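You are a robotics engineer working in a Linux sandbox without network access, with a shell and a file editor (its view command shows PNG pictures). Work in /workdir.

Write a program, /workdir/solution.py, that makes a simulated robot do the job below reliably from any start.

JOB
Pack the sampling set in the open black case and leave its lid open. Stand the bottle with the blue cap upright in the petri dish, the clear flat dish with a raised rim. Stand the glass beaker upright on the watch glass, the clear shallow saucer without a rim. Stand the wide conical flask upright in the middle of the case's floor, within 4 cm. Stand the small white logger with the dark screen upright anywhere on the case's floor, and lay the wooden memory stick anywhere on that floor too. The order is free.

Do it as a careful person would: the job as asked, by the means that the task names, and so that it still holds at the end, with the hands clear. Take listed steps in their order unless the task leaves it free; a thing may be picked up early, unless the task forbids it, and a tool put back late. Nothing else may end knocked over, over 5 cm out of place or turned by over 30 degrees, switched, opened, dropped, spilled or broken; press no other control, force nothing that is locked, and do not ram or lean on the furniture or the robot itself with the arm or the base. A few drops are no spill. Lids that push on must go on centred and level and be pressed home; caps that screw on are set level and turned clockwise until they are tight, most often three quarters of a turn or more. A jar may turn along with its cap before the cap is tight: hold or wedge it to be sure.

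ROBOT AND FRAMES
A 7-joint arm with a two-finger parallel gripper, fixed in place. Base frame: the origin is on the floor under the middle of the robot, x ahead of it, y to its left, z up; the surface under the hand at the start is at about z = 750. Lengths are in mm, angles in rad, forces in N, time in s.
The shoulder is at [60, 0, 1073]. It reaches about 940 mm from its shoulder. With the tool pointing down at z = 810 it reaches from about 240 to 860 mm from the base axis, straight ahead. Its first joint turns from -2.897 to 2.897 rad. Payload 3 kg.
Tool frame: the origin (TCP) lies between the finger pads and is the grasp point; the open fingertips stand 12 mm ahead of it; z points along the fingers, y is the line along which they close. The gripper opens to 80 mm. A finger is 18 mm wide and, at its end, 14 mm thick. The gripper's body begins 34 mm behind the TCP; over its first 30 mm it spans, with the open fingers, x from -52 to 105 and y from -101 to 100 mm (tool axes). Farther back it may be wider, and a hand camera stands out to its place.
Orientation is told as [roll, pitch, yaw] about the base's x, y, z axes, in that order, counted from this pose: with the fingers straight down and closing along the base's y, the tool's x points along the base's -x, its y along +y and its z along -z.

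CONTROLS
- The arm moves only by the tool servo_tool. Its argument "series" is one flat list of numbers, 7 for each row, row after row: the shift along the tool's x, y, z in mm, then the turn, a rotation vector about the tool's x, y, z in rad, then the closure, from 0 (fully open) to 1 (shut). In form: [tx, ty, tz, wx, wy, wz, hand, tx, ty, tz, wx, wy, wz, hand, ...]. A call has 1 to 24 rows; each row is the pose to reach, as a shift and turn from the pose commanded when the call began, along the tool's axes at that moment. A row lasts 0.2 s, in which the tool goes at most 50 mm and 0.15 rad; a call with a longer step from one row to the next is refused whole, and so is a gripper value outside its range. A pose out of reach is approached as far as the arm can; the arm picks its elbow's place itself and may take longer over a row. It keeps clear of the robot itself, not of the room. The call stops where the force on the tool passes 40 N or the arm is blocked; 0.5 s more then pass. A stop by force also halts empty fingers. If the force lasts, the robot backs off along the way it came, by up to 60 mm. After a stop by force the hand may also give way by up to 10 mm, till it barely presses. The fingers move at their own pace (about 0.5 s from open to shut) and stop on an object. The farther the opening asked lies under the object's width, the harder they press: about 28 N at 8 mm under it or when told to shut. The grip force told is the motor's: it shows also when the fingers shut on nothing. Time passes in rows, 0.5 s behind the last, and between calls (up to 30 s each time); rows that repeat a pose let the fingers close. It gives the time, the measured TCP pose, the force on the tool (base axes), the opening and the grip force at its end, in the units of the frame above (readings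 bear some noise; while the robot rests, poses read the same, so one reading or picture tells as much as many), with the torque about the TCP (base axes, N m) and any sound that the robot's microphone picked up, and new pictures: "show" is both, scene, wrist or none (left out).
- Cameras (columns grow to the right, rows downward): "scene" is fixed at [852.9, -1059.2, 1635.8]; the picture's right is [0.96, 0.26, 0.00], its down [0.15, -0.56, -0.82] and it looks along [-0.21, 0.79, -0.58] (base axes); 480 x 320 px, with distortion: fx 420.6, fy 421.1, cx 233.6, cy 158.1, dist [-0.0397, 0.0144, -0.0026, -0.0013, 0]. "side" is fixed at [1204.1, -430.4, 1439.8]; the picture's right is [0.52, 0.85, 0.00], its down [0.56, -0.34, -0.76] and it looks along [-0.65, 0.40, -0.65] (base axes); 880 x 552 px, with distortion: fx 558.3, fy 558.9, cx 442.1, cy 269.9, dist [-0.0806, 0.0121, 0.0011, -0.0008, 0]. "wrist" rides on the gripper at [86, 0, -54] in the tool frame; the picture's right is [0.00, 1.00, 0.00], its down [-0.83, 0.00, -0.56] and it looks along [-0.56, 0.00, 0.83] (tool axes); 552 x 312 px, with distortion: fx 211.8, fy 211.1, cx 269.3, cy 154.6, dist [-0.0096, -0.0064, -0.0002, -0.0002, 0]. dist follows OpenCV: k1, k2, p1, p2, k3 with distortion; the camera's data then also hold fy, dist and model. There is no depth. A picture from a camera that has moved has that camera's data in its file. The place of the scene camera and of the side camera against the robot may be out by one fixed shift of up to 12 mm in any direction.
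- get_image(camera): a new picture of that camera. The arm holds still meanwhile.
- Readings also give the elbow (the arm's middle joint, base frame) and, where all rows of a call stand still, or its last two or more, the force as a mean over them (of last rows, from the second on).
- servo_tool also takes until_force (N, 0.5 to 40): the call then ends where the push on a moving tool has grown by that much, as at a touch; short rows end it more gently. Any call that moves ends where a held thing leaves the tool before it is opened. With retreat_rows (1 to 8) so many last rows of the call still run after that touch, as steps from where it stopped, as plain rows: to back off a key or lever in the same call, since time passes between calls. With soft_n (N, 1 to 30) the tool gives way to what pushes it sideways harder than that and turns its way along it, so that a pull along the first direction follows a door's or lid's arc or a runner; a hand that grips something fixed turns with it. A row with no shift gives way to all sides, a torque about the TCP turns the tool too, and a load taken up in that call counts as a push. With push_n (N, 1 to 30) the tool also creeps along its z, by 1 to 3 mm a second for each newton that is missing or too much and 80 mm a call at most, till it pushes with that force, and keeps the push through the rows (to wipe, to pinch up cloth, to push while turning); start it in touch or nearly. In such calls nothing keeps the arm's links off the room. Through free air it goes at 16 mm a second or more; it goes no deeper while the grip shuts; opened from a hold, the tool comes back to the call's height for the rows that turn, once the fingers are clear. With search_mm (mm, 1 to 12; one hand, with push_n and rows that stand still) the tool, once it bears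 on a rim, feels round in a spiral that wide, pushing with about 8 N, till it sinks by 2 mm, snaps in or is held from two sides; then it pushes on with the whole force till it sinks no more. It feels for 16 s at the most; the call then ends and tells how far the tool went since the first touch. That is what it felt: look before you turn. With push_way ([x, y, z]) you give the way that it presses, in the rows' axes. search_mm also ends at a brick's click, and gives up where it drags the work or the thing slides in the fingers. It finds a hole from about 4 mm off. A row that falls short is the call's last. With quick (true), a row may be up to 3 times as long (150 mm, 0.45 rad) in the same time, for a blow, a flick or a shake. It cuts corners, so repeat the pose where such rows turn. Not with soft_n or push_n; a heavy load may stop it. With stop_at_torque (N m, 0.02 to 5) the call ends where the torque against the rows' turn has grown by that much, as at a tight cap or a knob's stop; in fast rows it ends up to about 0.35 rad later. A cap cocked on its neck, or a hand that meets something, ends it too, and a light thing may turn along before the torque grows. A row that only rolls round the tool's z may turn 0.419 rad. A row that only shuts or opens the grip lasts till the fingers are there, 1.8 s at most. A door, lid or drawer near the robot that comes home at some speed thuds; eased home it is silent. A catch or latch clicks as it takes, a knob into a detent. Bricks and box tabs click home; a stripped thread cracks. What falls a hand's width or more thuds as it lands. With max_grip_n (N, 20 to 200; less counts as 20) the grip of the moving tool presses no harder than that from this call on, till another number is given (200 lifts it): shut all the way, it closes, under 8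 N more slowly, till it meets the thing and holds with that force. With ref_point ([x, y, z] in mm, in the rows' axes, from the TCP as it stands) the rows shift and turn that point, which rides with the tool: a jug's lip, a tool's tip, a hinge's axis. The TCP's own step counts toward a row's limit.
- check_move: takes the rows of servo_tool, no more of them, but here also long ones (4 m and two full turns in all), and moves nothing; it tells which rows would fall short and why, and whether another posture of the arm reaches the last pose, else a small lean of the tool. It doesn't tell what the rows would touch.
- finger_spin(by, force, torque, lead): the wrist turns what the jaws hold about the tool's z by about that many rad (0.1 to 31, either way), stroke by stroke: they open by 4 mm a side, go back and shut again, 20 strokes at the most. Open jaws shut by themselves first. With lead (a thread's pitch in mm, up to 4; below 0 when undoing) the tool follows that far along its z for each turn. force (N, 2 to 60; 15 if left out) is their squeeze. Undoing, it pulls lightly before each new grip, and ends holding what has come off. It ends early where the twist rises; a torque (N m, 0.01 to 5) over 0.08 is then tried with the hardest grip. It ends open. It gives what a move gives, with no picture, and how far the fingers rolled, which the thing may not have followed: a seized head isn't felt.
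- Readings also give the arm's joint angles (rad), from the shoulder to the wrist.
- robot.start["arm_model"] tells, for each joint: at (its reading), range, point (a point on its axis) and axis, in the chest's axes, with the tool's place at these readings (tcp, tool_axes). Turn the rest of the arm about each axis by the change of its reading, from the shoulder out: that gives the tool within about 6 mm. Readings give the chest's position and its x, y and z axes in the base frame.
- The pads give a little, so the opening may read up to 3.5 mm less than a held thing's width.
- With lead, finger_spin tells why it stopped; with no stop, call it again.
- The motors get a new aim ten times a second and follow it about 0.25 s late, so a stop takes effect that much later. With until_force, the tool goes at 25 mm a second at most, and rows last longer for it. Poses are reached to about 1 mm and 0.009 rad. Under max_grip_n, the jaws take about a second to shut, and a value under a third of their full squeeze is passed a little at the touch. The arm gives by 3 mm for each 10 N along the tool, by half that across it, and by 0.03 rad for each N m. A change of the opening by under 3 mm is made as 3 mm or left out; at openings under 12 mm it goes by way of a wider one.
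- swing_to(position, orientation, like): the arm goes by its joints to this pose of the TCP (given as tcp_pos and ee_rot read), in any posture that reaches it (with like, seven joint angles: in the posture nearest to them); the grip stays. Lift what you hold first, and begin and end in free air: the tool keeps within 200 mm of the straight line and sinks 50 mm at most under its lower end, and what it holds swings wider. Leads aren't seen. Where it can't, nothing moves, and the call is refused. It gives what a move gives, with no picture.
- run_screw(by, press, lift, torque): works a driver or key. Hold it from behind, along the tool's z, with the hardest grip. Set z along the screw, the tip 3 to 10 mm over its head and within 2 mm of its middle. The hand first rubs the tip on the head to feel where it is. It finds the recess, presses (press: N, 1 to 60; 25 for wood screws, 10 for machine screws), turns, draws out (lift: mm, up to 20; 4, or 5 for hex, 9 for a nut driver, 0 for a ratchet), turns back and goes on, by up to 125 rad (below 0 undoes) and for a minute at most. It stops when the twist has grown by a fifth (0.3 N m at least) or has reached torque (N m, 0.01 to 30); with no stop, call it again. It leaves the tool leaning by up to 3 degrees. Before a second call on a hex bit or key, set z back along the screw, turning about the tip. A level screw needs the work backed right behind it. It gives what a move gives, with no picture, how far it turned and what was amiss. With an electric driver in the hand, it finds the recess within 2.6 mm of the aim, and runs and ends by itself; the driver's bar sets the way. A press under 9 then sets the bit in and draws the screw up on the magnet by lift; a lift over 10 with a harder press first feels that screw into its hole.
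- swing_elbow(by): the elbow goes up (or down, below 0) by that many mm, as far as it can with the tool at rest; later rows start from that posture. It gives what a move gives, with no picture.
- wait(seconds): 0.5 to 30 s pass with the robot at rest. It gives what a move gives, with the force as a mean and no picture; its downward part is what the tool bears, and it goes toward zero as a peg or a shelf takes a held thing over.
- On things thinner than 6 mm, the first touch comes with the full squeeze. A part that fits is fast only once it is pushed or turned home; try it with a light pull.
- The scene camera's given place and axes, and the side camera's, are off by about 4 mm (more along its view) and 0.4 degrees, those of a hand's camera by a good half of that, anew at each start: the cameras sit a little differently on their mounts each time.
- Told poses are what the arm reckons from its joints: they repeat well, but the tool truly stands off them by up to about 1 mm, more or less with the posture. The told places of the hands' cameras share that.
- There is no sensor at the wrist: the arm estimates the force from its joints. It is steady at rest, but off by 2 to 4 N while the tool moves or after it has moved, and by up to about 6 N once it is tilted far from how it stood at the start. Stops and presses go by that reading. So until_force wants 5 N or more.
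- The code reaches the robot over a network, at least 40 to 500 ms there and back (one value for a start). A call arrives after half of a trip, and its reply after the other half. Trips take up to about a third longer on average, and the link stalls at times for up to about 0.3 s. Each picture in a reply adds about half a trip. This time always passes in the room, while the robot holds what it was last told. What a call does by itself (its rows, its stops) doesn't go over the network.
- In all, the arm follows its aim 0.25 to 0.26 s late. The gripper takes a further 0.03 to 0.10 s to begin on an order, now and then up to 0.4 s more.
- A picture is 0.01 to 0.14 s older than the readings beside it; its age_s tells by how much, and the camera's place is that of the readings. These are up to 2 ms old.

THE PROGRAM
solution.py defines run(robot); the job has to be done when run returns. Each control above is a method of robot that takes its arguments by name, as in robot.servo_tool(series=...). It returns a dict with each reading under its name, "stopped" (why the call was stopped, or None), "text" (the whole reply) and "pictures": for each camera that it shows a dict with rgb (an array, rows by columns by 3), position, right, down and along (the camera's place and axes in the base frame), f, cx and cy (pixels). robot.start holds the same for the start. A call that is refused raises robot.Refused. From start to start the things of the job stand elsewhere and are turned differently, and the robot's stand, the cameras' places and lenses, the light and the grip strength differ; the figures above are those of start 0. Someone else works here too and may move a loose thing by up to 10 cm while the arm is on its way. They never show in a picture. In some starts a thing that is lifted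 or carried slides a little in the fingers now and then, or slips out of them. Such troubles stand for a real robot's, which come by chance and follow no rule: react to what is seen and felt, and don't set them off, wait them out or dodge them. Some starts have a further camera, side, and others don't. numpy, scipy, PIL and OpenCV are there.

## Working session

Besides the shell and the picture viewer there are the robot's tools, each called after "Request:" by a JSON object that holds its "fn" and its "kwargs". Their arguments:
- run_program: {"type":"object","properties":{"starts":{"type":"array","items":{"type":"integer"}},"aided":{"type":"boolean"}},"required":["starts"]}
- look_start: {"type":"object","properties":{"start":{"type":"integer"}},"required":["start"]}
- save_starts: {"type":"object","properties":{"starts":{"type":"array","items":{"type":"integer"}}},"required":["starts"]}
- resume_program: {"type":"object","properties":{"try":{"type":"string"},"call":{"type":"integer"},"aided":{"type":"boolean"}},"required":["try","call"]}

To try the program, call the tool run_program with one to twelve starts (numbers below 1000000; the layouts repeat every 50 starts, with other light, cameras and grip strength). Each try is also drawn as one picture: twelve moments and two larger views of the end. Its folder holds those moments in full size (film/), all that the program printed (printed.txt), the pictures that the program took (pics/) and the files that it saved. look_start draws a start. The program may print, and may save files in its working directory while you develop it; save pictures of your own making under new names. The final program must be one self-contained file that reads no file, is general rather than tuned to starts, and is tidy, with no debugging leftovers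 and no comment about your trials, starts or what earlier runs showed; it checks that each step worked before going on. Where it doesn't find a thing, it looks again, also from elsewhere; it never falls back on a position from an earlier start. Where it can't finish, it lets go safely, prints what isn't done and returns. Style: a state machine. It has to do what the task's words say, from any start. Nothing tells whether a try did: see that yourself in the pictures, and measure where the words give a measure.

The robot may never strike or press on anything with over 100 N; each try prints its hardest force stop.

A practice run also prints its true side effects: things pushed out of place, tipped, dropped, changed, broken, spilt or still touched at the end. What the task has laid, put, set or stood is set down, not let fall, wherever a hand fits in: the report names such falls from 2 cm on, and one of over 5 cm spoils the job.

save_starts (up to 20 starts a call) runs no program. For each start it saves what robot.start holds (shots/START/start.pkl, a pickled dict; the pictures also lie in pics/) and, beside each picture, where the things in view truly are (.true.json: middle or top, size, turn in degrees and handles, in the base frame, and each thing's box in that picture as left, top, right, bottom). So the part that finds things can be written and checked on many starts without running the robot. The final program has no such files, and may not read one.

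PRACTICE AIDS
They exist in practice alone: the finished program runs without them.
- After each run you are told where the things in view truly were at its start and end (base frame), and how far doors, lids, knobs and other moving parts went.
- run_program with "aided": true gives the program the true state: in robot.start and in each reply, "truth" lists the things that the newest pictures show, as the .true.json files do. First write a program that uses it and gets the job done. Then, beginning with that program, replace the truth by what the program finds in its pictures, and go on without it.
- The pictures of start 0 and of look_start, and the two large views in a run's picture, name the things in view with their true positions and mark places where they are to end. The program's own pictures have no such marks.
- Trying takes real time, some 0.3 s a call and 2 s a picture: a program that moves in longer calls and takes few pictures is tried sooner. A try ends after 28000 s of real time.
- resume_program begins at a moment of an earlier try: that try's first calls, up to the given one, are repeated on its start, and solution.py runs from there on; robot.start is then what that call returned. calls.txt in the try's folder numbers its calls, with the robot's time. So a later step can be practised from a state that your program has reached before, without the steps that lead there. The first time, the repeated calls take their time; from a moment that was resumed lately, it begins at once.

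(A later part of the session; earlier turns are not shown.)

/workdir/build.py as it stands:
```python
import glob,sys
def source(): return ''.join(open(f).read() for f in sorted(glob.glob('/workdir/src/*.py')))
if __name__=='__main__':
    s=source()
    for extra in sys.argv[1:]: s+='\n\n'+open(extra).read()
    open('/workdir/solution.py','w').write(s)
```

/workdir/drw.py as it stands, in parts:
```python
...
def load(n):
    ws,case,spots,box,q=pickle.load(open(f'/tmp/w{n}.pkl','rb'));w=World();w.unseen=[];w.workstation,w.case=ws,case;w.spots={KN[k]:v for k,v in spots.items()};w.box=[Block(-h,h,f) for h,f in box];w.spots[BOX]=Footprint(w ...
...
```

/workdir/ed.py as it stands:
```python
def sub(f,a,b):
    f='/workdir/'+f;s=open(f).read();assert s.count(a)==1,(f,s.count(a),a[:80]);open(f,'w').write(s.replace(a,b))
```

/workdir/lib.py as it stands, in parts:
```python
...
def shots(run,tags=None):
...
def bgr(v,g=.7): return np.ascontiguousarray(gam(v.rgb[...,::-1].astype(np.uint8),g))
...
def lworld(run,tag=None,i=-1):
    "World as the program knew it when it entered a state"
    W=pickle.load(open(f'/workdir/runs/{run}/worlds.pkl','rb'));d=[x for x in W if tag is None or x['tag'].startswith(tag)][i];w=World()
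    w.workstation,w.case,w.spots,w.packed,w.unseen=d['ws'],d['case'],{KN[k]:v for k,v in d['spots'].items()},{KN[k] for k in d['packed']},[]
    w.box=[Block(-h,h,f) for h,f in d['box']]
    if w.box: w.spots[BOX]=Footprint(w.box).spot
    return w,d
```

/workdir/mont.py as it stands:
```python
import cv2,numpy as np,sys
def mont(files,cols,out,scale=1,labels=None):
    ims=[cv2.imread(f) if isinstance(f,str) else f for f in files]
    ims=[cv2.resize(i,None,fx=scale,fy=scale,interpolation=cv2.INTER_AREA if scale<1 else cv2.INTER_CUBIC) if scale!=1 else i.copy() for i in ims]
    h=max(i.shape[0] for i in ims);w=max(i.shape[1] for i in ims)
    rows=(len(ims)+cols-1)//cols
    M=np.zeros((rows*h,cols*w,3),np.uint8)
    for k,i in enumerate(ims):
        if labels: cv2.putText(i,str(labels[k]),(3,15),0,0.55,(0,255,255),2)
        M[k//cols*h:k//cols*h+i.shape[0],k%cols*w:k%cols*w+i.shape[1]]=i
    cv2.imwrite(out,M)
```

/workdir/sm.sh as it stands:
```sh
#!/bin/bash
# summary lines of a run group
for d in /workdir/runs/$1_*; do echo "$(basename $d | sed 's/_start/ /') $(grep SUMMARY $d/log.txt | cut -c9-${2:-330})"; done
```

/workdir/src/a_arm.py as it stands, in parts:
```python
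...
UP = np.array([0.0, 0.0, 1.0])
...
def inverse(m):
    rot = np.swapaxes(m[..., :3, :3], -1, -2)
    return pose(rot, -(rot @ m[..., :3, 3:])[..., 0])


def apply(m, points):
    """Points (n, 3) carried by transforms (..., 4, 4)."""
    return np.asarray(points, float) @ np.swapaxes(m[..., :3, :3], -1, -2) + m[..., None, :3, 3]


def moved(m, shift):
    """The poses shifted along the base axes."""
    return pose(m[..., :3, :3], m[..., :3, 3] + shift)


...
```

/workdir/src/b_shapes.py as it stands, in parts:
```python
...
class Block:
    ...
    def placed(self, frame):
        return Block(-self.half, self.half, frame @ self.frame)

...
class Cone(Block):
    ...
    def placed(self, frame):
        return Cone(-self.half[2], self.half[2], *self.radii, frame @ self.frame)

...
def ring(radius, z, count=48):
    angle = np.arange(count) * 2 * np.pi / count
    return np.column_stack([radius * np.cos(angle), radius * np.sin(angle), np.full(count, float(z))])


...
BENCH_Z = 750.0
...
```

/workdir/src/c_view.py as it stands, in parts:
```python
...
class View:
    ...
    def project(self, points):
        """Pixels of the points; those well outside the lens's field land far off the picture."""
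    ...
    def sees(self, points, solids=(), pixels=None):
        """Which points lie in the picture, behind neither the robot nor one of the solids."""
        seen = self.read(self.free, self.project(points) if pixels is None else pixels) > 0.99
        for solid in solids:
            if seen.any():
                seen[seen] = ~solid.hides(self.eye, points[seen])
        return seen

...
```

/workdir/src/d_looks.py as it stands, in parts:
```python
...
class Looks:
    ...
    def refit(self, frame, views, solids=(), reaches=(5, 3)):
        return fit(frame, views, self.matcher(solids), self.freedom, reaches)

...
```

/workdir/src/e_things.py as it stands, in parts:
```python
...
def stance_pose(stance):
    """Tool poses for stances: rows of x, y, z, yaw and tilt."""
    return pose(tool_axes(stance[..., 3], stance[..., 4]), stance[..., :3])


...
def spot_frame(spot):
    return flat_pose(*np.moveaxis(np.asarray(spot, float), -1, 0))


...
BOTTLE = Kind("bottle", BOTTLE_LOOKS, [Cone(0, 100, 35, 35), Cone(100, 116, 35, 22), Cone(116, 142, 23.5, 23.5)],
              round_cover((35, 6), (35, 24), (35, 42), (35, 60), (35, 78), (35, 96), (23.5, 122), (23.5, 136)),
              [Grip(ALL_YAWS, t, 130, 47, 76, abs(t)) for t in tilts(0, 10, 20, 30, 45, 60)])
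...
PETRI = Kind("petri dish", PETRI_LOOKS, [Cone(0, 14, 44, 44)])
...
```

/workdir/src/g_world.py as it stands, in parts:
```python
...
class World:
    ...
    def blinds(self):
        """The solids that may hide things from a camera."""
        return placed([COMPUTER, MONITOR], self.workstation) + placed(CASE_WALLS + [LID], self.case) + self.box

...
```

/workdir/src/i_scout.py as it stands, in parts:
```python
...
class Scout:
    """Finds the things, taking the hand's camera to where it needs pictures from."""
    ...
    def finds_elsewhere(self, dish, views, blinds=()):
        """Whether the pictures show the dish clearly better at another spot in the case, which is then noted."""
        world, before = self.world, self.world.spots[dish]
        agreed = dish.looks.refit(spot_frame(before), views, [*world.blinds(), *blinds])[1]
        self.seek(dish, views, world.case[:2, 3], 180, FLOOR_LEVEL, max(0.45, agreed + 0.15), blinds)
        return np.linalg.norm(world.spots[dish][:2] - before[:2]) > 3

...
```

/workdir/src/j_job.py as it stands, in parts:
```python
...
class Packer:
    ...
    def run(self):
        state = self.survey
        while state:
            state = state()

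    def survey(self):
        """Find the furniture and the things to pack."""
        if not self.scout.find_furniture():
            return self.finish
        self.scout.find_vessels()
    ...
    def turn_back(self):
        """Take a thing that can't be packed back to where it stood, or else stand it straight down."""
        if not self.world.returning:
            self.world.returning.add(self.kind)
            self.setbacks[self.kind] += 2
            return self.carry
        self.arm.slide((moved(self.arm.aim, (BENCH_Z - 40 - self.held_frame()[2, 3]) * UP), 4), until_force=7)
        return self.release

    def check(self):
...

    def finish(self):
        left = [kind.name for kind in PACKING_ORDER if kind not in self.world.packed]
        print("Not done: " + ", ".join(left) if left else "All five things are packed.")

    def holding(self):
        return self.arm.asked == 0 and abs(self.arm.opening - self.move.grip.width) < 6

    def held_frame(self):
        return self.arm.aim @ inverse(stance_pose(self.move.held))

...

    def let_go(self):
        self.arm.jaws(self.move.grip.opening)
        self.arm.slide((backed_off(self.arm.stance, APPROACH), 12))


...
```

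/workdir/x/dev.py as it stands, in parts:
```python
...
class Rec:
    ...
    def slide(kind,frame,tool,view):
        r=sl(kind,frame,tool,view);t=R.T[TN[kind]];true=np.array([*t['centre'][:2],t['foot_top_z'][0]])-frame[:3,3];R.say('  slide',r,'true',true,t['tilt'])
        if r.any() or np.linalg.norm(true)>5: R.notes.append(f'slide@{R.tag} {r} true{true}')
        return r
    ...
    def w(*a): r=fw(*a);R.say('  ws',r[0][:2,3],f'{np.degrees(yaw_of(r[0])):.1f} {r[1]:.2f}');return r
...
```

```bash
cd /workdir && python - <<'EOF'
from ed import sub
f='src/j_job.py'
sub(f,"""        state = self.survey
        while state:
            state = state()
""","""        state = self.survey
        while state:
            try:
                state = state()
            except Exception as error:
                print(f"The step '{state.__name__}' failed: {error!r}")
                state = self.finish if state == self.give_up else self.give_up
""")
sub(f,"""        self.arm.slide((moved(self.arm.aim, (BENCH_Z - 40 - self.held_frame()[2, 3]) * UP), 4), until_force=7)
        return self.release
""","""        self.stand_down()
        return self.release
""")
sub(f,"""    def finish(self):
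""","""    def give_up(self):
        \"\"\"Stand down whatever is held.\"\"\"
        if self.move and self.holding():
            self.stand_down()
            self.let_go()
        return self.finish

    def finish(self):
""")
sub(f,"""    def let_go(self):
""","""    def stand_down(self):
        self.arm.slide((moved(self.arm.aim, (BENCH_Z - 40 - self.held_frame()[2, 3]) * UP), 4), until_force=7)

    def let_go(self):
""")
EOF
python build.py x/dev.py
```

```text
(no output)
```

Request:
{"fn": "run_program", "kwargs": {"starts": [168,151,117,212,220,221,222,128], "aided": true}}

```text
start 168: the program ran to its end; ended at 275 s after 156 calls; force stops 0; side effects: none; picture: runs/013_start168/film.png
truly, at the start (base frame, mm): wooden memory stick middle [407.0, 619.0, 851.0], turned -177.0 degrees; tool case top [648.0, 205.0, 754.0], turned 1.0 degrees; room logger middle [663.0, 672.0, 884.0], turned -12.0 degrees; water bottle middle [399.0, 34.0, 818.0], turned 3.0 degrees; petri dish middle [556.0, 271.0, 761.0], turned 91.0 degrees; lab beaker middle [379.0, 207.0, 797.0], turned 62.0 degrees; watch glass middle [740.0, 274.0, 760.0], turned 87.0 degrees; conical flask middle [559.0, -189.0, 822.0], turned -132.0 degrees; cap middle [399.0, 34.0, 879.0], turned 3.0 degrees; tool case middle [648.0, 205.0, 770.0], turned 1.0 degrees; tool case lid middle [644.0, 343.0, 933.0], turned to 100.0 degrees (shut 0.0, open 100.0); small black box middle [751.0, 204.0, 801.0], turned -94.0 degrees; black box lid middle [767.0, 203.0, 802.0], turned -94.0 degrees
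truly, at the end (base frame, mm): wooden memory stick middle [586.0, 140.0, 759.0], turned 62.0 degrees; room logger middle [536.0, 187.0, 792.0], turned 91.0 degrees; water bottle middle [556.0, 271.0, 826.0], turned -55.0 degrees; petri dish middle [556.0, 271.0, 761.0], turned 91.0 degrees; lab beaker middle [741.0, 282.0, 811.0], turned -57.0 degrees; watch glass middle [743.0, 282.0, 759.0], turned 102.0 degrees; conical flask middle [651.0, 198.0, 826.0], turned -86.0 degrees; cap middle [556.0, 271.0, 886.0], turned -55.0 degrees; logger key middle [536.0, 187.0, 831.0], slid to -0.0 (shut 0.0, open 2.0); tool case lid middle [644.0, 343.0, 933.0], turned to 100.0 degrees (shut 0.0, open 100.0); small black box middle [750.0, 166.0, 796.0], turned -91.0 degrees; black box lid middle [766.0, 166.0, 797.0], turned -91.0 degrees; tool case middle [648.0, 205.0, 770.0], turned 1.0 degrees; vial cap middle [850.0, 154.0, 782.0], turned 0.0 degrees; vial cap middle [850.0, 197.0, 782.0], turned 0.0 degrees; sample vial middle [850.0, 154.0, 768.0], turned 0.0 degrees
truly, parts that move: tool case lid turns from 0 (shut) to 100 (open) degrees: 100 at the start, 100 to 100 on the way, 100 at the end; second alt key slides from 0 (shut) to 3 (open) mm: -0 at the start, -0 to -0 on the way, -0 at the end; space key slides from 0 (shut) to 3 (open) mm: -0 at the start, -0 to -0 on the way, -0 at the end; sys key slides from 0 (shut) to 3 (open) mm: -0 at the start, -0 to -0 on the way, -0 at the end; menu key slides from 0 (shut) to 3 (open) mm: -0 at the start, -0 to -0 on the way, -0 at the end; second ctrl key slides from 0 (shut) to 3 (open) mm: -0 at the start, -0 to -0 on the way, -0 at the end; logger key slides from 0 (shut) to 2 (open) mm: -0 at the start, -0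 to -0 on the way, -0 at the end; monitor screen turns from 0 (shut) to 14 (open) degrees: -0 at the start, -0.1 to -0 on the way, -0.1 at the end
All five things are packed.

start 151: the program ran to its end; ended at 240 s after 154 calls; force stops 0; side effects: none; picture: runs/013_start151/film.png
truly, at the start (base frame, mm): wooden memory stick middle [435.0, 613.0, 851.0], turned -150.0 degrees; tool case top [601.0, 72.0, 754.0], turned 95.0 degrees; room logger middle [653.0, 617.0, 884.0], turned -167.0 degrees; water bottle middle [398.0, 90.0, 818.0], turned 151.0 degrees; petri dish middle [542.0, -24.0, 761.0], turned -175.0 degrees; lab beaker middle [319.0, 225.0, 797.0], turned 11.0 degrees; watch glass middle [525.0, 155.0, 759.0], turned -175.0 degrees; conical flask middle [500.0, -181.0, 822.0], turned 38.0 degrees; tool case lid middle [464.0, 59.0, 933.0], turned to 100.0 degrees (shut 0.0, open 100.0); cap middle [398.0, 90.0, 879.0], turned 151.0 degrees; 10 mm spanner middle [447.0, 5.0, 753.0], turned -77.0 degrees; tool case middle [601.0, 72.0, 770.0], turned 95.0 degrees
truly, at the end (base frame, mm): wooden memory stick middle [673.0, -3.0, 759.0], turned -115.0 degrees; tool case top [601.0, 72.0, 754.0], turned 95.0 degrees; room logger middle [657.0, 158.0, 792.0], turned -100.0 degrees; water bottle middle [542.0, -27.0, 826.0], turned -34.0 degrees; petri dish middle [542.0, -24.0, 761.0], turned -175.0 degrees; lab beaker middle [526.0, 156.0, 811.0], turned 176.0 degrees; watch glass middle [525.0, 155.0, 759.0], turned -175.0 degrees; conical flask middle [600.0, 72.0, 826.0], turned 58.0 degrees; logger key middle [657.0, 158.0, 831.0], slid to -0.0 (shut 0.0, open 2.0); small black box middle [745.0, 221.0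, 792.0], turned -85.0 degrees; cap middle [542.0, -27.0, 886.0], turned -34.0 degrees; black box lid middle [761.0, 222.0, 794.0], turned -85.0 degrees; tool case lid middle [463.0, 59.0, 933.0], turned to 100.0 degrees (shut 0.0, open 100.0); tool case middle [601.0, 72.0, 770.0], turned 95.0 degrees; vial cap middle [850.0, 154.0, 782.0], turned 0.0 degrees; vial cap middle [850.0, 197.0, 782.0], turned 0.0 degrees
truly, parts that move: tool case lid turns from 0 (shut) to 100 (open) degrees: 100 at the start, 100 to 100 on the way, 100 at the end; second alt key slides from 0 (shut) to 3 (open) mm: -0 at the start, -0 to -0 on the way, -0 at the end; space key slides from 0 (shut) to 3 (open) mm: -0 at the start, -0 to -0 on the way, -0 at the end; sys key slides from 0 (shut) to 3 (open) mm: -0 at the start, -0 to -0 on the way, -0 at the end; menu key slides from 0 (shut) to 3 (open) mm: -0 at the start, -0 to -0 on the way, -0 at the end; pad zero key slides from 0 (shut) to 3 (open) mm: -0 at the start, -0 to -0 on the way, -0 at the end; logger key slides from 0 (shut) to 2 (open) mm: -0 at the start, -0 to -0 on the way, -0 at the end; monitor screen turns from 0 (shut) to 14 (open) degrees: -0 at the start, -0.1 to -0 on the way, -0.1 at the end
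All five things are packed.

start 117: the program ran to its end; ended at 394 s after 242 calls; force stops 0; side effects: none; picture: runs/013_start117/film.png
truly, at the start (base frame, mm): wooden memory stick middle [413.0, 623.0, 851.0], turned -128.0 degrees; tool case top [641.0, 150.0, 754.0], turned 91.0 degrees; room logger middle [664.0, 620.0, 884.0], turned -174.0 degrees; water bottle middle [414.0, 76.0, 818.0], turned 29.0 degrees; petri dish middle [575.0, 58.0, 761.0], turned -179.0 degrees; lab beaker middle [350.0, 250.0, 797.0], turned -162.0 degrees; watch glass middle [571.0, 238.0, 759.0], turned -179.0 degrees; conical flask middle [490.0, -211.0, 822.0], turned -141.0 degrees; chromatograph standby key middle [-8.0, 343.0, 1163.0], slid to -0.0 (shut 0.0, open 2.0); chromatograph cool key middle [-34.0, 343.0, 1163.0], slid to -0.0 (shut 0.0, open 2.0); chromatograph plus key middle [-22.0, 343.0, 974.0], slid to -0.0 (shut 0.0, open 2.0); chromatograph stop key middle [-58.0, 343.0, 1163.0], slid to -0.0 (shut 0.0, open 2.0); chromatograph start key middle [-82.0, 343.0, 1163.0], slid to -0.0 (shut 0.0, open 2.0); ctrl key middle [236.0, 422.0, 771.0], slid to -0.0 (shut 0.0, open 3.0); shift key middle [236.0, 441.0, 771.0], slid to -0.0 (shut 0.0, open 3.0); fn key middle [260.0, 422.0, 771.0], slid to -0.0 (shut 0.0, open 3.0)
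truly, at the end (base frame, mm): wooden memory stick middle [692.0, 70.0, 759.0], turned -59.0 degrees; tool case top [641.0, 150.0, 754.0], turned 91.0 degrees; room logger middle [660.0, 87.0, 792.0], turned 31.0 degrees; water bottle middle [578.0, 56.0, 826.0], turned -133.0 degrees; petri dish middle [575.0, 58.0, 761.0], turned -179.0 degrees; lab beaker middle [570.0, 240.0, 811.0], turned -46.0 degrees; watch glass middle [571.0, 238.0, 759.0], turned -179.0 degrees; conical flask middle [618.0, 149.0, 826.0], turned -90.0 degrees; logger key middle [660.0, 87.0, 831.0], slid to -0.0 (shut 0.0, open 2.0); cap middle [578.0, 56.0, 886.0], turned -133.0 degrees; black box lid middle [704.0, 214.0, 789.0], turned -85.0 degrees; tool case lid middle [503.0, 147.0, 933.0], turned to 100.0 degrees (shut 0.0, open 100.0); small black box middle [703.0, 215.0, 777.0], turned -85.0 degrees; vial cap middle [850.0, 154.0, 782.0], turned 0.0 degrees; vial cap middle [850.0, 197.0, 782.0], turned 0.0 degrees; tool case middle [641.0, 150.0, 770.0], turned 91.0 degrees
truly, parts that move: chromatograph standby key slides from 0 (shut) to 2 (open) mm: -0 at the start, -0 to -0 on the way, -0 at the end; chromatograph cool key slides from 0 (shut) to 2 (open) mm: -0 at the start, -0 to -0 on the way, -0 at the end; chromatograph plus key slides from 0 (shut) to 2 (open) mm: -0 at the start, -0 to -0 on the way, -0 at the end; chromatograph stop key slides from 0 (shut) to 2 (open) mm: -0 at the start, -0 to -0 on the way, -0 at the end; chromatograph start key slides from 0 (shut) to 2 (open) mm: -0 at the start, -0 to -0 on the way, -0 at the end; ctrl key slides from 0 (shut) to 3 (open) mm: -0 at the start, -0 to -0 on the way, -0 at the end; shift key slides from 0 (shut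) to 3 (open) mm: -0 at the start, -0 to -0 on the way, -0 at the end; fn key slides from 0 (shut) to 3 (open) mm: -0 at the start, -0 to -0 on the way, -0 at the end
All five things are packed.

start 212: the program ran to its end; ended at 287 s after 152 calls; force stops 0; side effects: none; picture: runs/013_start212/film.png
truly, at the start (base frame, mm): wooden memory stick middle [394.0, 724.0, 851.0], turned -74.0 degrees; tool case top [624.0, 295.0, 754.0], turned 175.0 degrees; room logger middle [619.0, 717.0, 884.0], turned 15.0 degrees; water bottle middle [387.0, 137.0, 818.0], turned 115.0 degrees; petri dish middle [707.0, 219.0, 761.0], turned -95.0 degrees; lab beaker middle [316.0, 330.0, 797.0], turned -131.0 degrees; watch glass middle [528.0, 235.0, 759.0], turned -95.0 degrees; conical flask middle [418.0, -94.0, 822.0], turned -60.0 degrees; cap middle [387.0, 137.0, 879.0], turned 115.0 degrees; space key middle [355.0, 524.0, 771.0], slid to -0.0 (shut 0.0, open 3.0); alt key middle [284.0, 523.0, 771.0], slid to -0.0 (shut 0.0, open 3.0); fn key middle [260.0, 522.0, 771.0], slid to -0.0 (shut 0.0, open 3.0); letter c key middle [314.0, 542.0, 771.0], slid to -0.0 (shut 0.0, open 3.0); letter v key middle [333.0, 543.0, 771.0], slid to -0.0 (shut 0.0, open 3.0); ctrl key middle [236.0, 522.0, 771.0], slid to -0.0 (shut 0.0, open 3.0); letter x key middle [295.0, 542.0, 771.0], slid to -0.0 (shut 0.0, open 3.0)
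truly, at the end (base frame, mm): wooden memory stick middle [550.0, 368.0, 759.0], turned 116.0 degrees; tool case top [624.0, 298.0, 754.0], turned 175.0 degrees; room logger middle [599.0, 380.0, 792.0], turned -64.0 degrees; water bottle middle [709.0, 223.0, 826.0], turned 52.0 degrees; petri dish middle [708.0, 223.0, 761.0], turned -94.0 degrees; lab beaker middle [528.0, 239.0, 811.0], turned -35.0 degrees; watch glass middle [529.0, 238.0, 759.0], turned -95.0 degrees; conical flask middle [596.0, 300.0, 826.0], turned 55.0 degrees; logger key middle [599.0, 380.0, 831.0], slid to -0.0 (shut 0.0, open 2.0); black box lid middle [683.0, 336.0, 796.0], turned -90.0 degrees; pad zero key middle [600.0, 530.0, 771.0], slid to -0.0 (shut 0.0, open 3.0); right key middle [564.0, 529.0, 771.0], slid to -0.0 (shut 0.0, open 3.0); pad dot key middle [628.0, 531.0, 771.0], slid to -0.0 (shut 0.0, open 3.0); down key middle [545.0, 529.0, 771.0], slid to -0.0 (shut 0.0, open 3.0); cap middle [709.0, 223.0, 886.0], turned 52.0 degrees; small black box middle [683.0, 334.0, 784.0], turned -90.0 degrees
truly, parts that move: space key slides from 0 (shut) to 3 (open) mm: -0 at the start, -0 to -0 on the way, -0 at the end; alt key slides from 0 (shut) to 3 (open) mm: -0 at the start, -0 to -0 on the way, -0 at the end; fn key slides from 0 (shut) to 3 (open) mm: -0 at the start, -0 to -0 on the way, -0 at the end; letter c key slides from 0 (shut) to 3 (open) mm: -0 at the start, -0 to -0 on the way, -0 at the end; letter v key slides from 0 (shut) to 3 (open) mm: -0 at the start, -0 to -0 on the way, -0 at the end; ctrl key slides from 0 (shut) to 3 (open) mm: -0 at the start, -0 to -0 on the way, -0 at the end; letter x key slides from 0 (shut) to 3 (open) mm: -0 at the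 start, -0 to -0 on the way, -0 at the end; tool case lid turns from 0 (shut) to 100 (open) degrees: 100 at the start, 100 to 100 on the way, 100 at the end
All five things are packed.

start 220: the program ran to its end; ended at 280 s after 151 calls; force stops 0; side effects: none; picture: runs/013_start220/film.png
truly, at the start (base frame, mm): wooden memory stick middle [341.0, 678.0, 851.0], turned -154.0 degrees; tool case top [602.0, 214.0, 754.0], turned -177.0 degrees; room logger middle [608.0, 689.0, 884.0], turned 15.0 degrees; water bottle middle [280.0, 186.0, 818.0], turned -75.0 degrees; petri dish middle [695.0, 151.0, 761.0], turned -87.0 degrees; lab beaker middle [323.0, 294.0, 797.0], turned -157.0 degrees; watch glass middle [516.0, 141.0, 759.0], turned -87.0 degrees; conical flask middle [461.0, -111.0, 822.0], turned -156.0 degrees; tool case lid middle [609.0, 76.0, 933.0], turned to 100.0 degrees (shut 0.0, open 100.0); cap middle [280.0, 186.0, 879.0], turned -75.0 degrees; tool case middle [602.0, 214.0, 770.0], turned -177.0 degrees; 10 mm spanner middle [662.0, 59.0, 753.0], turned 11.0 degrees; small black box middle [689.0, 258.0, 804.0], turned -91.0 degrees; black box lid middle [712.0, 258.0, 805.0], turned -91.0 degrees
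truly, at the end (base frame, mm): wooden memory stick middle [536.0, 290.0, 759.0], turned 109.0 degrees; tool case top [602.0, 214.0, 754.0], turned -177.0 degrees; room logger middle [491.0, 225.0, 792.0], turned -87.0 degrees; water bottle middle [695.0, 149.0, 826.0], turned 3.0 degrees; petri dish middle [696.0, 150.0, 761.0], turned -87.0 degrees; lab beaker middle [516.0, 143.0, 811.0], turned -89.0 degrees; watch glass middle [516.0, 141.0, 759.0], turned -87.0 degrees; conical flask middle [571.0, 225.0, 826.0], turned -33.0 degrees; logger key middle [491.0, 225.0, 831.0], slid to -0.0 (shut 0.0, open 2.0); small black box middle [665.0, 258.0, 797.0], turned -114.0 degrees; cap middle [695.0, 149.0, 886.0], turned 3.0 degrees; black box lid middle [676.0, 254.0, 799.0], turned -114.0 degrees; tool case lid middle [609.0, 76.0, 933.0], turned to 100.0 degrees (shut 0.0, open 100.0); tool case middle [602.0, 214.0, 770.0], turned -177.0 degrees; pad zero key middle [550.0, 480.0, 771.0], slid to -0.0 (shut 0.0, open 3.0); pad dot key middle [578.0, 481.0, 771.0], slid to -0.0 (shut 0.0, open 3.0)
truly, parts that move: tool case lid turns from 0 (shut) to 100 (open) degrees: 100 at the start, 100 to 100 on the way, 100 at the end; space key slides from 0 (shut) to 3 (open) mm: -0 at the start, -0 to -0 on the way, -0 at the end; second alt key slides from 0 (shut) to 3 (open) mm: -0 at the start, -0 to -0 on the way, -0 at the end; sys key slides from 0 (shut) to 3 (open) mm: -0 at the start, -0 to -0 on the way, -0 at the end; alt key slides from 0 (shut) to 3 (open) mm: -0 at the start, -0 to -0 on the way, -0 at the end; letter n key slides from 0 (shut) to 3 (open) mm: -0 at the start, -0 to -0 on the way, -0 at the end; letter m key slides from 0 (shut)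 to 3 (open) mm: -0 at the start, -0 to -0 on the way, -0 at the end; logger key slides from 0 (shut) to 2 (open) mm: -0 at the start, -0 to -0 on the way, -0 at the end
All five things are packed.

start 221: the program ran to its end; ended at 397 s after 204 calls; force stops 0; side effects: none; picture: runs/013_start221/film.png
truly, at the start (base frame, mm): wooden memory stick middle [749.0, 275.0, 851.0], turned 162.0 degrees; tool case top [589.0, -255.0, 754.0], turned 138.0 degrees; room logger middle [912.0, 106.0, 884.0], turned 35.0 degrees; water bottle middle [367.0, -144.0, 818.0], turned 64.0 degrees; petri dish middle [611.0, -366.0, 761.0], turned -132.0 degrees; lab beaker middle [478.0, -31.0, 797.0], turned 35.0 degrees; watch glass middle [477.0, -246.0, 759.0], turned -132.0 degrees; conical flask middle [339.0, -349.0, 822.0], turned -134.0 degrees; cap middle [367.0, -144.0, 879.0], turned 64.0 degrees; fn key middle [518.0, 221.0, 771.0], slid to -0.0 (shut 0.0, open 3.0); ctrl key middle [501.0, 237.0, 771.0], slid to -0.0 (shut 0.0, open 3.0); alt key middle [535.0, 204.0, 771.0], slid to -0.0 (shut 0.0, open 3.0); backslash key middle [529.0, 236.0, 771.0], slid to -0.0 (shut 0.0, open 3.0); letter z key middle [543.0, 223.0, 771.0], slid to -0.0 (shut 0.0, open 3.0); shift key middle [514.0, 251.0, 771.0], slid to -0.0 (shut 0.0, open 3.0); letter x key middle [557.0, 210.0, 771.0], slid to -0.0 (shut 0.0, open 3.0)
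truly, at the end (base frame, mm): wooden memory stick middle [572.0, -179.0, 759.0], turned 93.0 degrees; tool case top [589.0, -255.0, 754.0], turned 138.0 degrees; room logger middle [560.0, -145.0, 792.0], turned -177.0 degrees; water bottle middle [365.0, -143.0, 818.0], turned -55.0 degrees; petri dish middle [611.0, -366.0, 761.0], turned -132.0 degrees; lab beaker middle [477.0, -248.0, 811.0], turned 106.0 degrees; watch glass middle [477.0, -246.0, 759.0], turned -132.0 degrees; conical flask middle [589.0, -255.0, 826.0], turned 19.0 degrees; logger key middle [560.0, -145.0, 831.0], slid to -0.0 (shut 0.0, open 2.0); small black box middle [700.0, -279.0, 815.0], turned -134.0 degrees; black box lid middle [714.0, -293.0, 817.0], turned -134.0 degrees; tool case lid middle [497.0, -358.0, 933.0], turned to 100.0 degrees (shut 0.0, open 100.0); tool case middle [589.0, -255.0, 770.0], turned 138.0 degrees; pad zero key middle [763.0, -14.0, 771.0], slid to -0.0 (shut 0.0, open 3.0); right key middle [737.0, 11.0, 771.0], slid to -0.0 (shut 0.0, open 3.0); pad dot key middle [784.0, -34.0, 771.0], slid to -0.0 (shut 0.0, open 3.0)
truly, parts that move: fn key slides from 0 (shut) to 3 (open) mm: -0 at the start, -0 to -0 on the way, -0 at the end; ctrl key slides from 0 (shut) to 3 (open) mm: -0 at the start, -0 to -0 on the way, -0 at the end; alt key slides from 0 (shut) to 3 (open) mm: -0 at the start, -0 to -0 on the way, -0 at the end; backslash key slides from 0 (shut) to 3 (open) mm: -0 at the start, -0 to -0 on the way, -0 at the end; letter z key slides from 0 (shut) to 3 (open) mm: -0 at the start, -0 to -0 on the way, -0 at the end; shift key slides from 0 (shut) to 3 (open) mm: -0 at the start, -0 to -0 on the way, -0 at the end; letter x key slides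 from 0 (shut) to 3 (open) mm: -0 at the start, -0 to -0 on the way, -0 at the end; space key slides from 0 (shut) to 3 (open) mm: -0 at the start, -0 to -0 on the way, -0 at the end
Not done: bottle

start 222: the program ran to its end; ended at 292 s after 171 calls; force stops 0; side effects: logger tipped; logger was dropped, not set down; picture: runs/013_start222/film.png
truly, at the start (base frame, mm): wooden memory stick middle [443.0, 564.0, 851.0], turned 137.0 degrees; tool case top [705.0, 63.0, 754.0], turned 168.0 degrees; room logger middle [713.0, 622.0, 884.0], turned -12.0 degrees; water bottle middle [475.0, -6.0, 818.0], turned -51.0 degrees; petri dish middle [778.0, -23.0, 761.0], turned -102.0 degrees; lab beaker middle [362.0, 204.0, 797.0], turned 152.0 degrees; watch glass middle [603.0, 16.0, 759.0], turned -102.0 degrees; conical flask middle [371.0, -131.0, 822.0], turned -28.0 degrees; cap middle [475.0, -6.0, 879.0], turned -51.0 degrees; tool case lid middle [676.0, -72.0, 933.0], turned to 100.0 degrees (shut 0.0, open 100.0); tool case middle [705.0, 63.0, 770.0], turned 168.0 degrees
truly, at the end (base frame, mm): wooden memory stick middle [656.0, 138.0, 759.0], turned 108.0 degrees; tool case top [705.0, 63.0, 754.0], turned 168.0 degrees; room logger middle [1149.0, 551.0, 624.0], turned 46.0 degrees; water bottle middle [778.0, -22.0, 826.0], turned -94.0 degrees; petri dish middle [778.0, -23.0, 761.0], turned -102.0 degrees; lab beaker middle [604.0, 17.0, 811.0], turned -130.0 degrees; watch glass middle [603.0, 16.0, 759.0], turned -102.0 degrees; conical flask middle [698.0, 63.0, 826.0], turned 94.0 degrees; small black box middle [783.0, 133.0, 821.0], turned -86.0 degrees; black box lid middle [799.0, 133.0,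 824.0], turned -86.0 degrees; cap middle [778.0, -22.0, 886.0], turned -94.0 degrees; tool case lid middle [676.0, -72.0, 933.0], turned to 100.0 degrees (shut 0.0, open 100.0); tool case middle [705.0, 63.0, 770.0], turned 168.0 degrees; vial cap middle [900.0, 147.0, 782.0], turned 0.0 degrees; vial cap middle [900.0, 104.0, 782.0], turned 0.0 degrees; pad dot key middle [678.0, 381.0, 771.0], slid to -0.0 (shut 0.0, open 3.0)
truly, parts that move: tool case lid turns from 0 (shut) to 100 (open) degrees: 100 at the start, 100 to 100 on the way, 100 at the end; space key slides from 0 (shut) to 3 (open) mm: -0 at the start, -0 to -0 on the way, -0 at the end; second alt key slides from 0 (shut) to 3 (open) mm: -0 at the start, -0 to -0 on the way, -0 at the end; sys key slides from 0 (shut) to 3 (open) mm: -0 at the start, -0 to -0 on the way, -0 at the end; alt key slides from 0 (shut) to 3 (open) mm: -0 at the start, -0 to -0 on the way, -0 at the end; menu key slides from 0 (shut) to 3 (open) mm: -0 at the start, -0 to -0 on the way, -0 at the end; letter n key slides from 0 (shut) to 3 (open) mm: -0 at the start, -0 to -0 on the way, -0 at the end; logger key slides from 0 (shut) to 2 (open) mm: -0 at the start, -0 to -0 on the way, -0 at the end
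Not done: logger

start 128: the program ran to its end; ended at 252 s after 149 calls; force stops 0; side effects: none; picture: runs/013_start128/film.png
truly, at the start (base frame, mm): wooden memory stick middle [824.0, 170.0, 851.0], turned -80.0 degrees; tool case top [636.0, -279.0, 754.0], turned 125.0 degrees; room logger middle [963.0, 42.0, 884.0], turned 114.0 degrees; water bottle middle [460.0, -112.0, 818.0], turned -111.0 degrees; petri dish middle [632.0, -392.0, 761.0], turned -145.0 degrees; lab beaker middle [540.0, -39.0, 797.0], turned -170.0 degrees; watch glass middle [528.0, -245.0, 759.0], turned -145.0 degrees; conical flask middle [373.0, -460.0, 822.0], turned 89.0 degrees; cap middle [460.0, -112.0, 879.0], turned -111.0 degrees; tool case lid middle [523.0, -359.0, 933.0], turned to 100.0 degrees (shut 0.0, open 100.0); tool case middle [636.0, -279.0, 770.0], turned 125.0 degrees; 10 mm spanner middle [535.0, -414.0, 753.0], turned -47.0 degrees
truly, at the end (base frame, mm): wooden memory stick middle [652.0, -191.0, 759.0], turned -115.0 degrees; tool case top [636.0, -279.0, 754.0], turned 125.0 degrees; room logger middle [584.0, -180.0, 792.0], turned -145.0 degrees; water bottle middle [634.0, -393.0, 826.0], turned 89.0 degrees; petri dish middle [632.0, -392.0, 761.0], turned -145.0 degrees; lab beaker middle [529.0, -244.0, 811.0], turned -129.0 degrees; watch glass middle [528.0, -245.0, 759.0], turned -145.0 degrees; conical flask middle [640.0, -275.0, 826.0], turned 79.0 degrees; logger key middle [584.0, -180.0, 831.0], slid to -0.0 (shut 0.0, open 2.0); small black box middle [740.0, -311.0, 817.0], turned -130.0 degrees; black box lid middle [752.0, -323.0, 819.0], turned -130.0 degrees; cap middle [634.0, -393.0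, 886.0], turned 89.0 degrees; tool case lid middle [523.0, -359.0, 933.0], turned to 100.0 degrees (shut 0.0, open 100.0); tool case middle [636.0, -279.0, 770.0], turned 125.0 degrees; pad dot key middle [819.0, -69.0, 771.0], slid to -0.0 (shut 0.0, open 3.0); pad zero key middle [799.0, -49.0, 771.0], slid to -0.0 (shut 0.0, open 3.0)
truly, parts that move: tool case lid turns from 0 (shut) to 100 (open) degrees: 100 at the start, 100 to 100 on the way, 100 at the end; space key slides from 0 (shut) to 3 (open) mm: -0 at the start, -0 to -0 on the way, -0 at the end; second alt key slides from 0 (shut) to 3 (open) mm: -0 at the start, -0 to -0 on the way, -0 at the end; sys key slides from 0 (shut) to 3 (open) mm: -0 at the start, -0 to -0 on the way, -0 at the end; menu key slides from 0 (shut) to 3 (open) mm: -0 at the start, -0 to -0 on the way, -0 at the end; alt key slides from 0 (shut) to 3 (open) mm: -0 at the start, -0 to -0 on the way, -0 at the end; logger key slides from 0 (shut) to 2 (open) mm: -0 at the start, -0 to -0 on the way, -0 at the end; prt key slides from 0 (shut) to 3 (open) mm: -0 at the start, -0 to -0 on the way, -0 at the end
All five things are packed.
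```

```bash
cd /workdir && ./sm.sh 013 600; grep -n -A22 "^grasp logger" runs/013_start222/log.txt | cut -c1-220 | head -50
```

```text
013 117 woo!BAD(z754,t180) log bea2 bot4 fla23 753s calls241 push_box box; stop@carry stick:the held thing left the tool; the commanded pose is now the ; recover stick; relocate stick; search stick; refused; retry bottle; refused; moved conical flask 86 t0 @approach flask; moved conical flask 6 t0 @approach flask; relocate flask; slide@try_hold flask [ -0.4   1.7 -28.4] true[ -1.1   0.9 -25. ]; release flask; relocate flask
013 128 woo log bea1 bot2 fla6 426s calls150 stop@carry bottle:the held thing left the tool; the commanded pose is now the ; recover bottle; relocate bottle
013 151 woo log bea1 bot3 fla1 434s calls154 refused; noplan bottle; shift bottle; release bottle; relocate bottle
013 168 woo log bea2 bot0 fla8 505s calls157 moved watch glass 2 t0 @grasp box; shift box; moved watch glass 9 t0 @shift box; release box; relocate box
013 212 woo log bea1 bot1 fla28 494s calls153 push_box box; moved petri dish 4 t0 @push_box box
013 220 woo log bea2 bot1 fla33 523s calls152 shift box; release box; relocate box
013 221 woo log bea2 bot332!BAD(z750,t0) fla0 760s calls205 moved lab beaker 86 t0 @approach beaker; relocate beaker; slide@try_hold beaker [  2.6   0.2 -15.5] true[ -1.4  -0.3 -18. ]; release beaker; relocate beaker; elsewhere petri dish @aim bottle e[-25.8 -26.4] z0; retry bottle; turn_back bottle; relocate bottle; noplan bottle; slide@try_hold flask [ -0.3  -1.  -26. ] true[ -0.5  -0.1 -24. ]; release flask; relocate flask; slide@try_hold flask [  0.1   0.2 -16.1] true[ -0.5   1.3 -14. ]; release flask; relocate flask; elsewhere petri dish @review flask e[5.8 0.1] z0
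013 222 woo log!BAD(z610,t90) bea1 bot1 fla7 528s calls172 slide@aim stick [ 0.  0. -0.] true[-1.  1. -8.]; stop@carry logger:the held thing left the tool; the commanded pose is now the ; recover logger; moved room logger 249 t90 @recover logger; relocate logger; search logger
78:grasp logger
79-    46 servo 82 [712.3, 622.5, 901.3] [0.6, -1.9, -0.5] 80.1 0.1  
80-    47 servo 84 [712.4, 622.5, 901.3] [0.7, 0.0, 0.4] 67.9 23.1  
81-    48 servo 85 [713.5, 622.9, 925.8] [2.2, -1.3, -0.6] 67.9 23.0  
82-try_hold logger
83-    49 pic [713.0, 623.0, 909.0] [871.0, 947.0] -12.0 0
84-  slide [0. 0. 0.] true [-0.2  0.4  0. ] 0
85-carry logger
86-    50 swing 87 [714.8, 621.6, 1034.0] [1.1, -0.6, 1.6] 0.0 17.7 the held thing left the tool; the commanded pose is now the measured one 
87-recover logger
88-    51 servo 88 [715.0, 621.9, 1033.5] [0.5, -1.4, 1.7] 80.1 0.0  ['heard: thud']
89-  MOVED room logger [930. 602. 730.] [1149.  551.  624.] 90
90-relocate logger
91-choose logger
92-search logger
93-    52 swing 91 [761.0, 473.0, 985.9] [0.5, -2.0, -0.6] 80.1 0.0  
94-    53 swing 94 [808.8, 249.3, 964.8] [-1.0, -0.7, 0.3] 80.1 0.1  
95-    54 swing 96 [794.5, 91.4, 1002.6] [-2.4, -0.3, -0.3] 80.1 0.1  
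96-    55 pic [1149.0, 551.0, 624.0] [610.0, 638.0] 46.0 90
97-    56 swing 99 [701.5, 203.7, 987.3] [-2.3, -2.4, -0.5] 80.1 0.1  
98-    57 pic [1149.0, 551.0, 624.0] [610.0, 638.0] 46.0 90
99-  search logger 2 0.35 e[-721.6 -683.7] z140 y-134 0.8s
100-    58 swing 103 [635.9, 126.7, 1002.3] [-0.5, -1.0, 0.5] 80.1 0.0  
```

```bash
cd /workdir && grep -A16 "^grasp stick" runs/013_start117/log.txt | cut -c1-200 | head -24; echo; grep -A24 "^grasp bottle" runs/013_start128/log.txt | cut -c1-200 | head -30; grep "plan " runs/013_start222/log.txt; ls runs/013_start222/film | head -20; sed -n 48,54p runs/013_start222/calls.txt | cut -c1-300
```

```text
grasp stick
    42 servo 79 [411.9, 623.2, 860.9] [0.5, 0.6, -1.5] 80.1 0.1  
    43 servo 80 [411.9, 623.2, 860.9] [0.6, 0.7, -1.6] 62.9 31.6  
    44 servo 82 [411.4, 623.3, 886.3] [2.2, -1.4, -3.4] 62.9 32.2  
try_hold stick
    45 pic [412.0, 623.0, 878.0] [871.0, 884.0] -128.0 2
  slide [-0. -0. -0.] true [-0.1 -0.2 -0. ] 2
carry stick
    46 swing 84 [411.5, 623.3, 948.0] [2.6, -0.6, -0.9] 0.0 22.5 the held thing left the tool; the commanded pose is now the measured one 
recover stick
    47 servo 85 [411.7, 623.4, 947.5] [2.6, -0.1, -0.4] 79.6 0.0  
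relocate stick
choose stick
search stick
    48 swing 88 [651.9, 75.3, 1012.4] [0.8, -1.1, -1.0] 79.6 0.1  
    49 pic [425.0, 629.0, 851.0] [846.0, 856.0] 60.0 180
    50 swing 92 [725.7, 150.1, 1017.3] [-0.7, -0.4, 0.4] 79.6 0.1  
--
grasp stick
    103 servo 167 [424.5, 629.5, 860.8] [-0.1, 0.4, 0.7] 79.6 0.2  
    104 servo 169 [424.3, 628.9, 860.9] [0.3, 1.8, 0.3] 62.9 31.8  
    105 servo 170 [424.6, 628.5, 886.0] [1.6, -0.4, -1.4] 62.9 31.7  
try_hold stick
    106 pic [425.0, 629.0, 876.0] [871.0, 881.0] 60.0 180

grasp bottle
    94 servo 167 [459.5, -111.8, 879.5] [0.7, -0.1, 1.8] 75.9 0.0  
    95 servo 169 [459.8, -111.7, 879.6] [1.4, 0.1, 1.7] 46.4 21.0  
    96 servo 170 [460.1, -112.1, 905.2] [0.4, 0.9, -4.0] 46.4 21.1  
try_hold bottle
    97 pic [461.0, -113.0, 844.0] [775.0, 912.0] -111.0 0
  slide [ 0. -0.  0.] true [ 1.  -1.1 -0. ] 0
carry bottle
    98 swing 172 [473.4, -110.3, 987.0] [-0.2, 0.2, 2.4] 0.0 15.6 the held thing left the tool; the commanded pose is now the measured one 
recover bottle
    99 servo 173 [472.9, -109.2, 984.5] [0.7, 0.3, 0.7] 79.9 0.0  
relocate bottle
    100 swing 175 [475.1, -70.6, 972.4] [0.8, 0.2, 0.6] 79.9 0.1  
    101 pic [469.0, -108.0, 818.0] [750.0, 886.0] -112.0 0
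    102 swing 178 [450.3, -124.9, 974.8] [1.6, 0.9, 0.8] 79.9 0.0  
    103 pic [469.0, -108.0, 818.0] [750.0, 886.0] -112.0 0
  search bottle 2 0.70 e[-0.6 -0.3] z0 0.1s
choose bottle
  plan bottle w47 tilt-10 n1 2s
approach bottle
    104 swing 181 [458.5, -113.8, 944.3] [-0.1, 0.0, 0.2] 79.9 0.0  
    105 pic [469.0, -108.0, 818.0] [750.0, 886.0] -112.0 0
  confirm bottle True 0.66 shift 0.6 single e[-0.8 -0.9] z0 now e[-0.7 -0.6] z0 
    106 servo 183 [458.4, -113.6, 944.2] [-0.1, 0.0, 0.2] 75.9 0.0  
    107 servo 185 [462.9, -111.3, 911.7] [0.2, -0.7, 0.6] 75.9 0.1  
--
grasp bottle
    109 servo 187 [468.0, -108.7, 879.3] [0.3, -0.7, -0.1] 75.9 0.1  
    110 servo 189 [468.0, -108.8, 879.6] [0.1, -0.8, 0.4] 46.2 21.1  
    111 servo 190 [468.3, -108.7, 904.7] [0.2, -1.2, -4.6] 46.2 20.8  
  plan wooden memory stick w21 tilt0 n2 2s
  plan logger w68 tilt52 n3 1s
  plan beaker w69 tilt-15 n3 1s
  plan bottle w47 tilt-20 n2 1s
  plan flask w33 tilt15 n2 1s
00_0s.png
01_19s.png
02_45s.png
03_60s.png
04_78s.png
05_97s.png
06_125s.png
07_149s.png
08_177s.png
09_208s.png
10_260s.png
11_292s.png
48 85.1 s servo_tool
49 85.2 s get_image
50 87.1 s swing_to
51 88.3 s servo_tool
52 91.3 s swing_to
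53 93.7 s swing_to
54 96.5 s swing_to
```

```bash
cd /workdir && python - <<'EOF'
import pickle
for r,n in (('013_start222',50),):
    log=pickle.load(open(f'runs/{r}/log.pkl','rb'))
    for k in (n,n+1):
        print(log[k][1]);print(log[k][2]['text']);print([t for t in log[k][2]['truth'] if 'logger' in t['name']])
EOF
```

```text
{'position': [713.8312667203637, 622.0663893586587, 1034.9803143394533], 'orientation': [1.4397882885930358e-09, 0.9075712121546284, -1.7765094360005964], 'like': [0.747164503352849, 1.041417374426928, -0.09119536468045306, 0.806858896128812, 0.9449196244880299, 0.7169890904456204, 1.9521828019983523]}
time: 87.1
tcp_pos: [714.8, 621.6, 1034.0]
ee_rot: [0.005, 0.901, -1.773]
force: [1.1, -0.6, 1.6]
wrist_torque: [-0.11, 0.05, 0.02]
opening: 0.0
finger_force: 17.7
joint angles: [0.744, 1.045, -0.084, 0.799, 0.923, 0.716, 1.963]
elbow: [296.1, 208.0, 1159.9]
chest position: [0.0, 0.1, 1073.2]
chest axes: [[1.0, 0.0, 0.0], [0.0, 1.0, 0.0], [0.0, 0.0, 1.0]]
stopped: the held thing left the tool; the commanded pose is now the measured one
[{'name': 'room logger', 'centre': [930.0, 602.0, 730.0], 'size': [68.0, 28.0, 76.0], 'yaw': 161.0, 'tilt': 108, 'foot_top_z': [685.0, 775.0]}]
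{'series': [0.0, 0.0, 0.0, 0.0, 0.0, 0.0, 0.0]}
time: 88.3
tcp_pos: [715.0, 621.9, 1033.5]
ee_rot: [0.007, 0.902, -1.773]
force: [0.5, -1.4, 1.7]
mean force: [0.6, -1.41, 1.67]
wrist_torque: [-0.07, 0.0, -0.04]
opening: 80.1
finger_force: 0.0
joint angles: [0.742, 1.047, -0.082, 0.799, 0.925, 0.714, 1.962]
elbow: [296.9, 208.0, 1159.9]
joints allow a turn about the tool's z of: [0.0, -5.934]
chest position: [0.0, 0.1, 1073.2]
chest axes: [[1.0, 0.0, 0.0], [0.0, 1.0, 0.0], [0.0, 0.0, 1.0]]
heard: thud
[{'name': 'room logger', 'centre': [1149.0, 551.0, 624.0], 'size': [68.0, 28.0, 76.0], 'yaw': 46.0, 'tilt': 90, 'foot_top_z': [610.0, 638.0]}]
```

```bash
cd /workdir && grep -B12 -A3 "^retry bottle" runs/013_start117/log.txt | cut -c1-260 | head -30; grep -h REFUSED runs/01[03]_*/log.txt | cut -c1-250; echo; grep -B3 -A6 "^aim bottle" runs/013_start221/log.txt | cut -c1-200 | head -14; grep -A7 "^grasp flask" runs/013_start221/log.txt | cut -c1-120
```

```text
grasp bottle
    171 servo 279 [414.2, 75.9, 880.4] [1.5, 0.4, 0.9] 75.9 0.1  
    172 servo 280 [414.1, 75.9, 880.6] [1.5, 0.2, 0.4] 45.5 32.2  
    173 servo 282 [415.2, 75.5, 905.7] [1.7, 1.3, -5.2] 45.5 32.0  
try_hold bottle
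    174 pic [415.0, 76.0, 843.0] [775.0, 911.0] 29.0 0
  slide [-0.  0.  0.] true [0.4 0.2 0. ] 0
carry bottle
    175 swing 287 [415.4, 76.3, 965.6] [2.3, 0.1, -6.0] 45.5 31.7  
    176 swing 288 [361.2, 138.4, 945.8] [0.4, -0.4, -5.6] 45.5 31.7  
REFUSED swing_to it found no way there; nothing moved
    177 servo 291 [381.3, 247.8, 934.8] [0.3, -0.6, -4.6] 45.5 31.6  
retry bottle
carry bottle
    178 swing 293 [381.7, 247.0, 995.1] [-0.4, -0.3, -3.6] 45.5 31.6  
    179 swing 294 [350.9, 279.0, 986.7] [1.4, -0.2, -4.2] 45.5 31.6  
REFUSED swing_to it found no way there; nothing moved
REFUSED swing_to it found no way there; nothing moved
REFUSED swing_to it found no way there; nothing moved
REFUSED swing_to it found no way there; nothing moved
REFUSED swing_to it found no way there; nothing moved
REFUSED swing_to it found no way there; nothing moved

    126 swing 213 [515.8, -126.6, 1108.4] [-0.4, -0.6, -4.7] 45.6 39.5  
    127 swing 215 [613.6, -367.4, 1129.9] [-0.7, 0.9, -5.4] 45.6 38.9  
    128 swing 216 [613.5, -367.2, 959.8] [-1.0, -0.2, -6.2] 45.6 38.9  
aim bottle
    129 pic [612.0, -367.0, 897.0] [829.0, 966.0] 37.0 1
  slide [0. 0. 0.] true [-1.1  0.6 -1. ] 1
  search petri dish 1 0.49 e[-25.8 -26.4] z0 0.2s
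retry bottle
carry bottle
turn_back bottle
--
    132 swing 224 [503.0, -250.8, 1074.7] [-1.4, -1.0, -4.2] 45.6 39.0  
    133 swing 227 [377.1, -133.3, 1062.4] [-0.9, 0.3, -5.5] 45.6 38.3  
    134 swing 228 [377.1, -134.0, 952.1] [-1.4, -1.0, -5.0] 45.4 38.5  
grasp flask
    153 servo 275 [339.5, -349.7, 876.1] [-2.2, -2.3, 0.5] 70.5 0.0  
    154 servo 277 [339.4, -350.0, 876.1] [-1.8, -2.6, 0.6] 36.3 39.4  
    155 servo 279 [339.5, -349.7, 900.9] [-1.1, -2.8, -1.2] 37.0 38.6  
try_hold flask
    156 pic [339.0, -350.0, 824.0] [751.0, 897.0] -131.0 0
  slide [ -0.3  -1.  -26. ] true [ -0.5  -0.1 -24. ] 0
    157 servo 282 [339.7, -348.9, 899.5] [-1.9, -1.7, 1.5] 37.0 38.6 stopped in row 5: the force on the tool changed by 
--
grasp flask
    169 servo 314 [338.6, -349.3, 875.7] [-1.4, -2.9, 2.5] 69.9 0.1  
    170 servo 315 [338.6, -349.4, 875.8] [-1.2, -2.7, 2.3] 35.5 39.7  
    171 servo 317 [338.2, -348.5, 900.9] [-1.2, -2.3, -1.2] 36.5 39.4  
try_hold flask
    172 pic [338.0, -348.0, 833.0] [761.0, 906.0] -134.0 0
  slide [  0.1   0.2 -16.1] true [ -0.5   1.3 -14. ] 0
    173 servo 320 [338.9, -349.1, 890.1] [-2.0, -2.0, 1.8] 36.5 38.8 stopped in row 12: the force on the tool changed by
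--
grasp flask
    184 servo 351 [338.5, -348.5, 876.4] [-1.6, -2.0, 1.3] 70.5 0.1  
    185 servo 352 [338.4, -348.6, 876.5] [-1.6, -2.0, 1.1] 35.1 39.4  
    186 servo 354 [338.9, -348.2, 901.5] [-1.6, -0.4, -0.9] 35.1 39.2  
try_hold flask
    187 pic [339.0, -348.0, 848.0] [775.0, 921.0] -134.0 0
  slide [-0. -0. -0.] true [ 0.4  0.7 -0. ] 0
carry flask
```

```bash
cd /workdir && cat > t27.py <<'EOF'
from lib import *
from mont import mont
run='013_start221';W=pickle.load(open(f'runs/{run}/worlds.pkl','rb'))
s=[s for s in shots(run) if s['n']==129][0];i=max(k for k,x in enumerate(W) if x['n']<=129);w,d=lworld(run,None,i)
frame=s['tool']@inverse(stance_pose(d['held']));v=s['view'];bl=placed(BOTTLE.solids,frame);im=cv2.resize(bgr(v),None,fx=2,fy=2)
def circ(sp,c):
    p=apply(spot_frame(sp),ring(44,14));vis=v.sees(p,[*w.blinds(),*bl]);print(vis.mean(),PETRI.looks.refit(spot_frame(sp),[v],[*w.blinds(),*bl])[1])
    for q in v.project(p)[vis]: cv2.circle(im,tuple(map(int,q*2)),1,c,-1)
circ(w.spots[PETRI],(0,255,0));Scout(None,w).finds_elsewhere(PETRI,[v],bl);circ(w.spots[PETRI],(0,0,255));cv2.imwrite('v/a.png',im)
EOF
python t27.py
```

```text
0.2916666666666667 0.29717745169149185
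0.2916666666666667 0.29717745169149185
```

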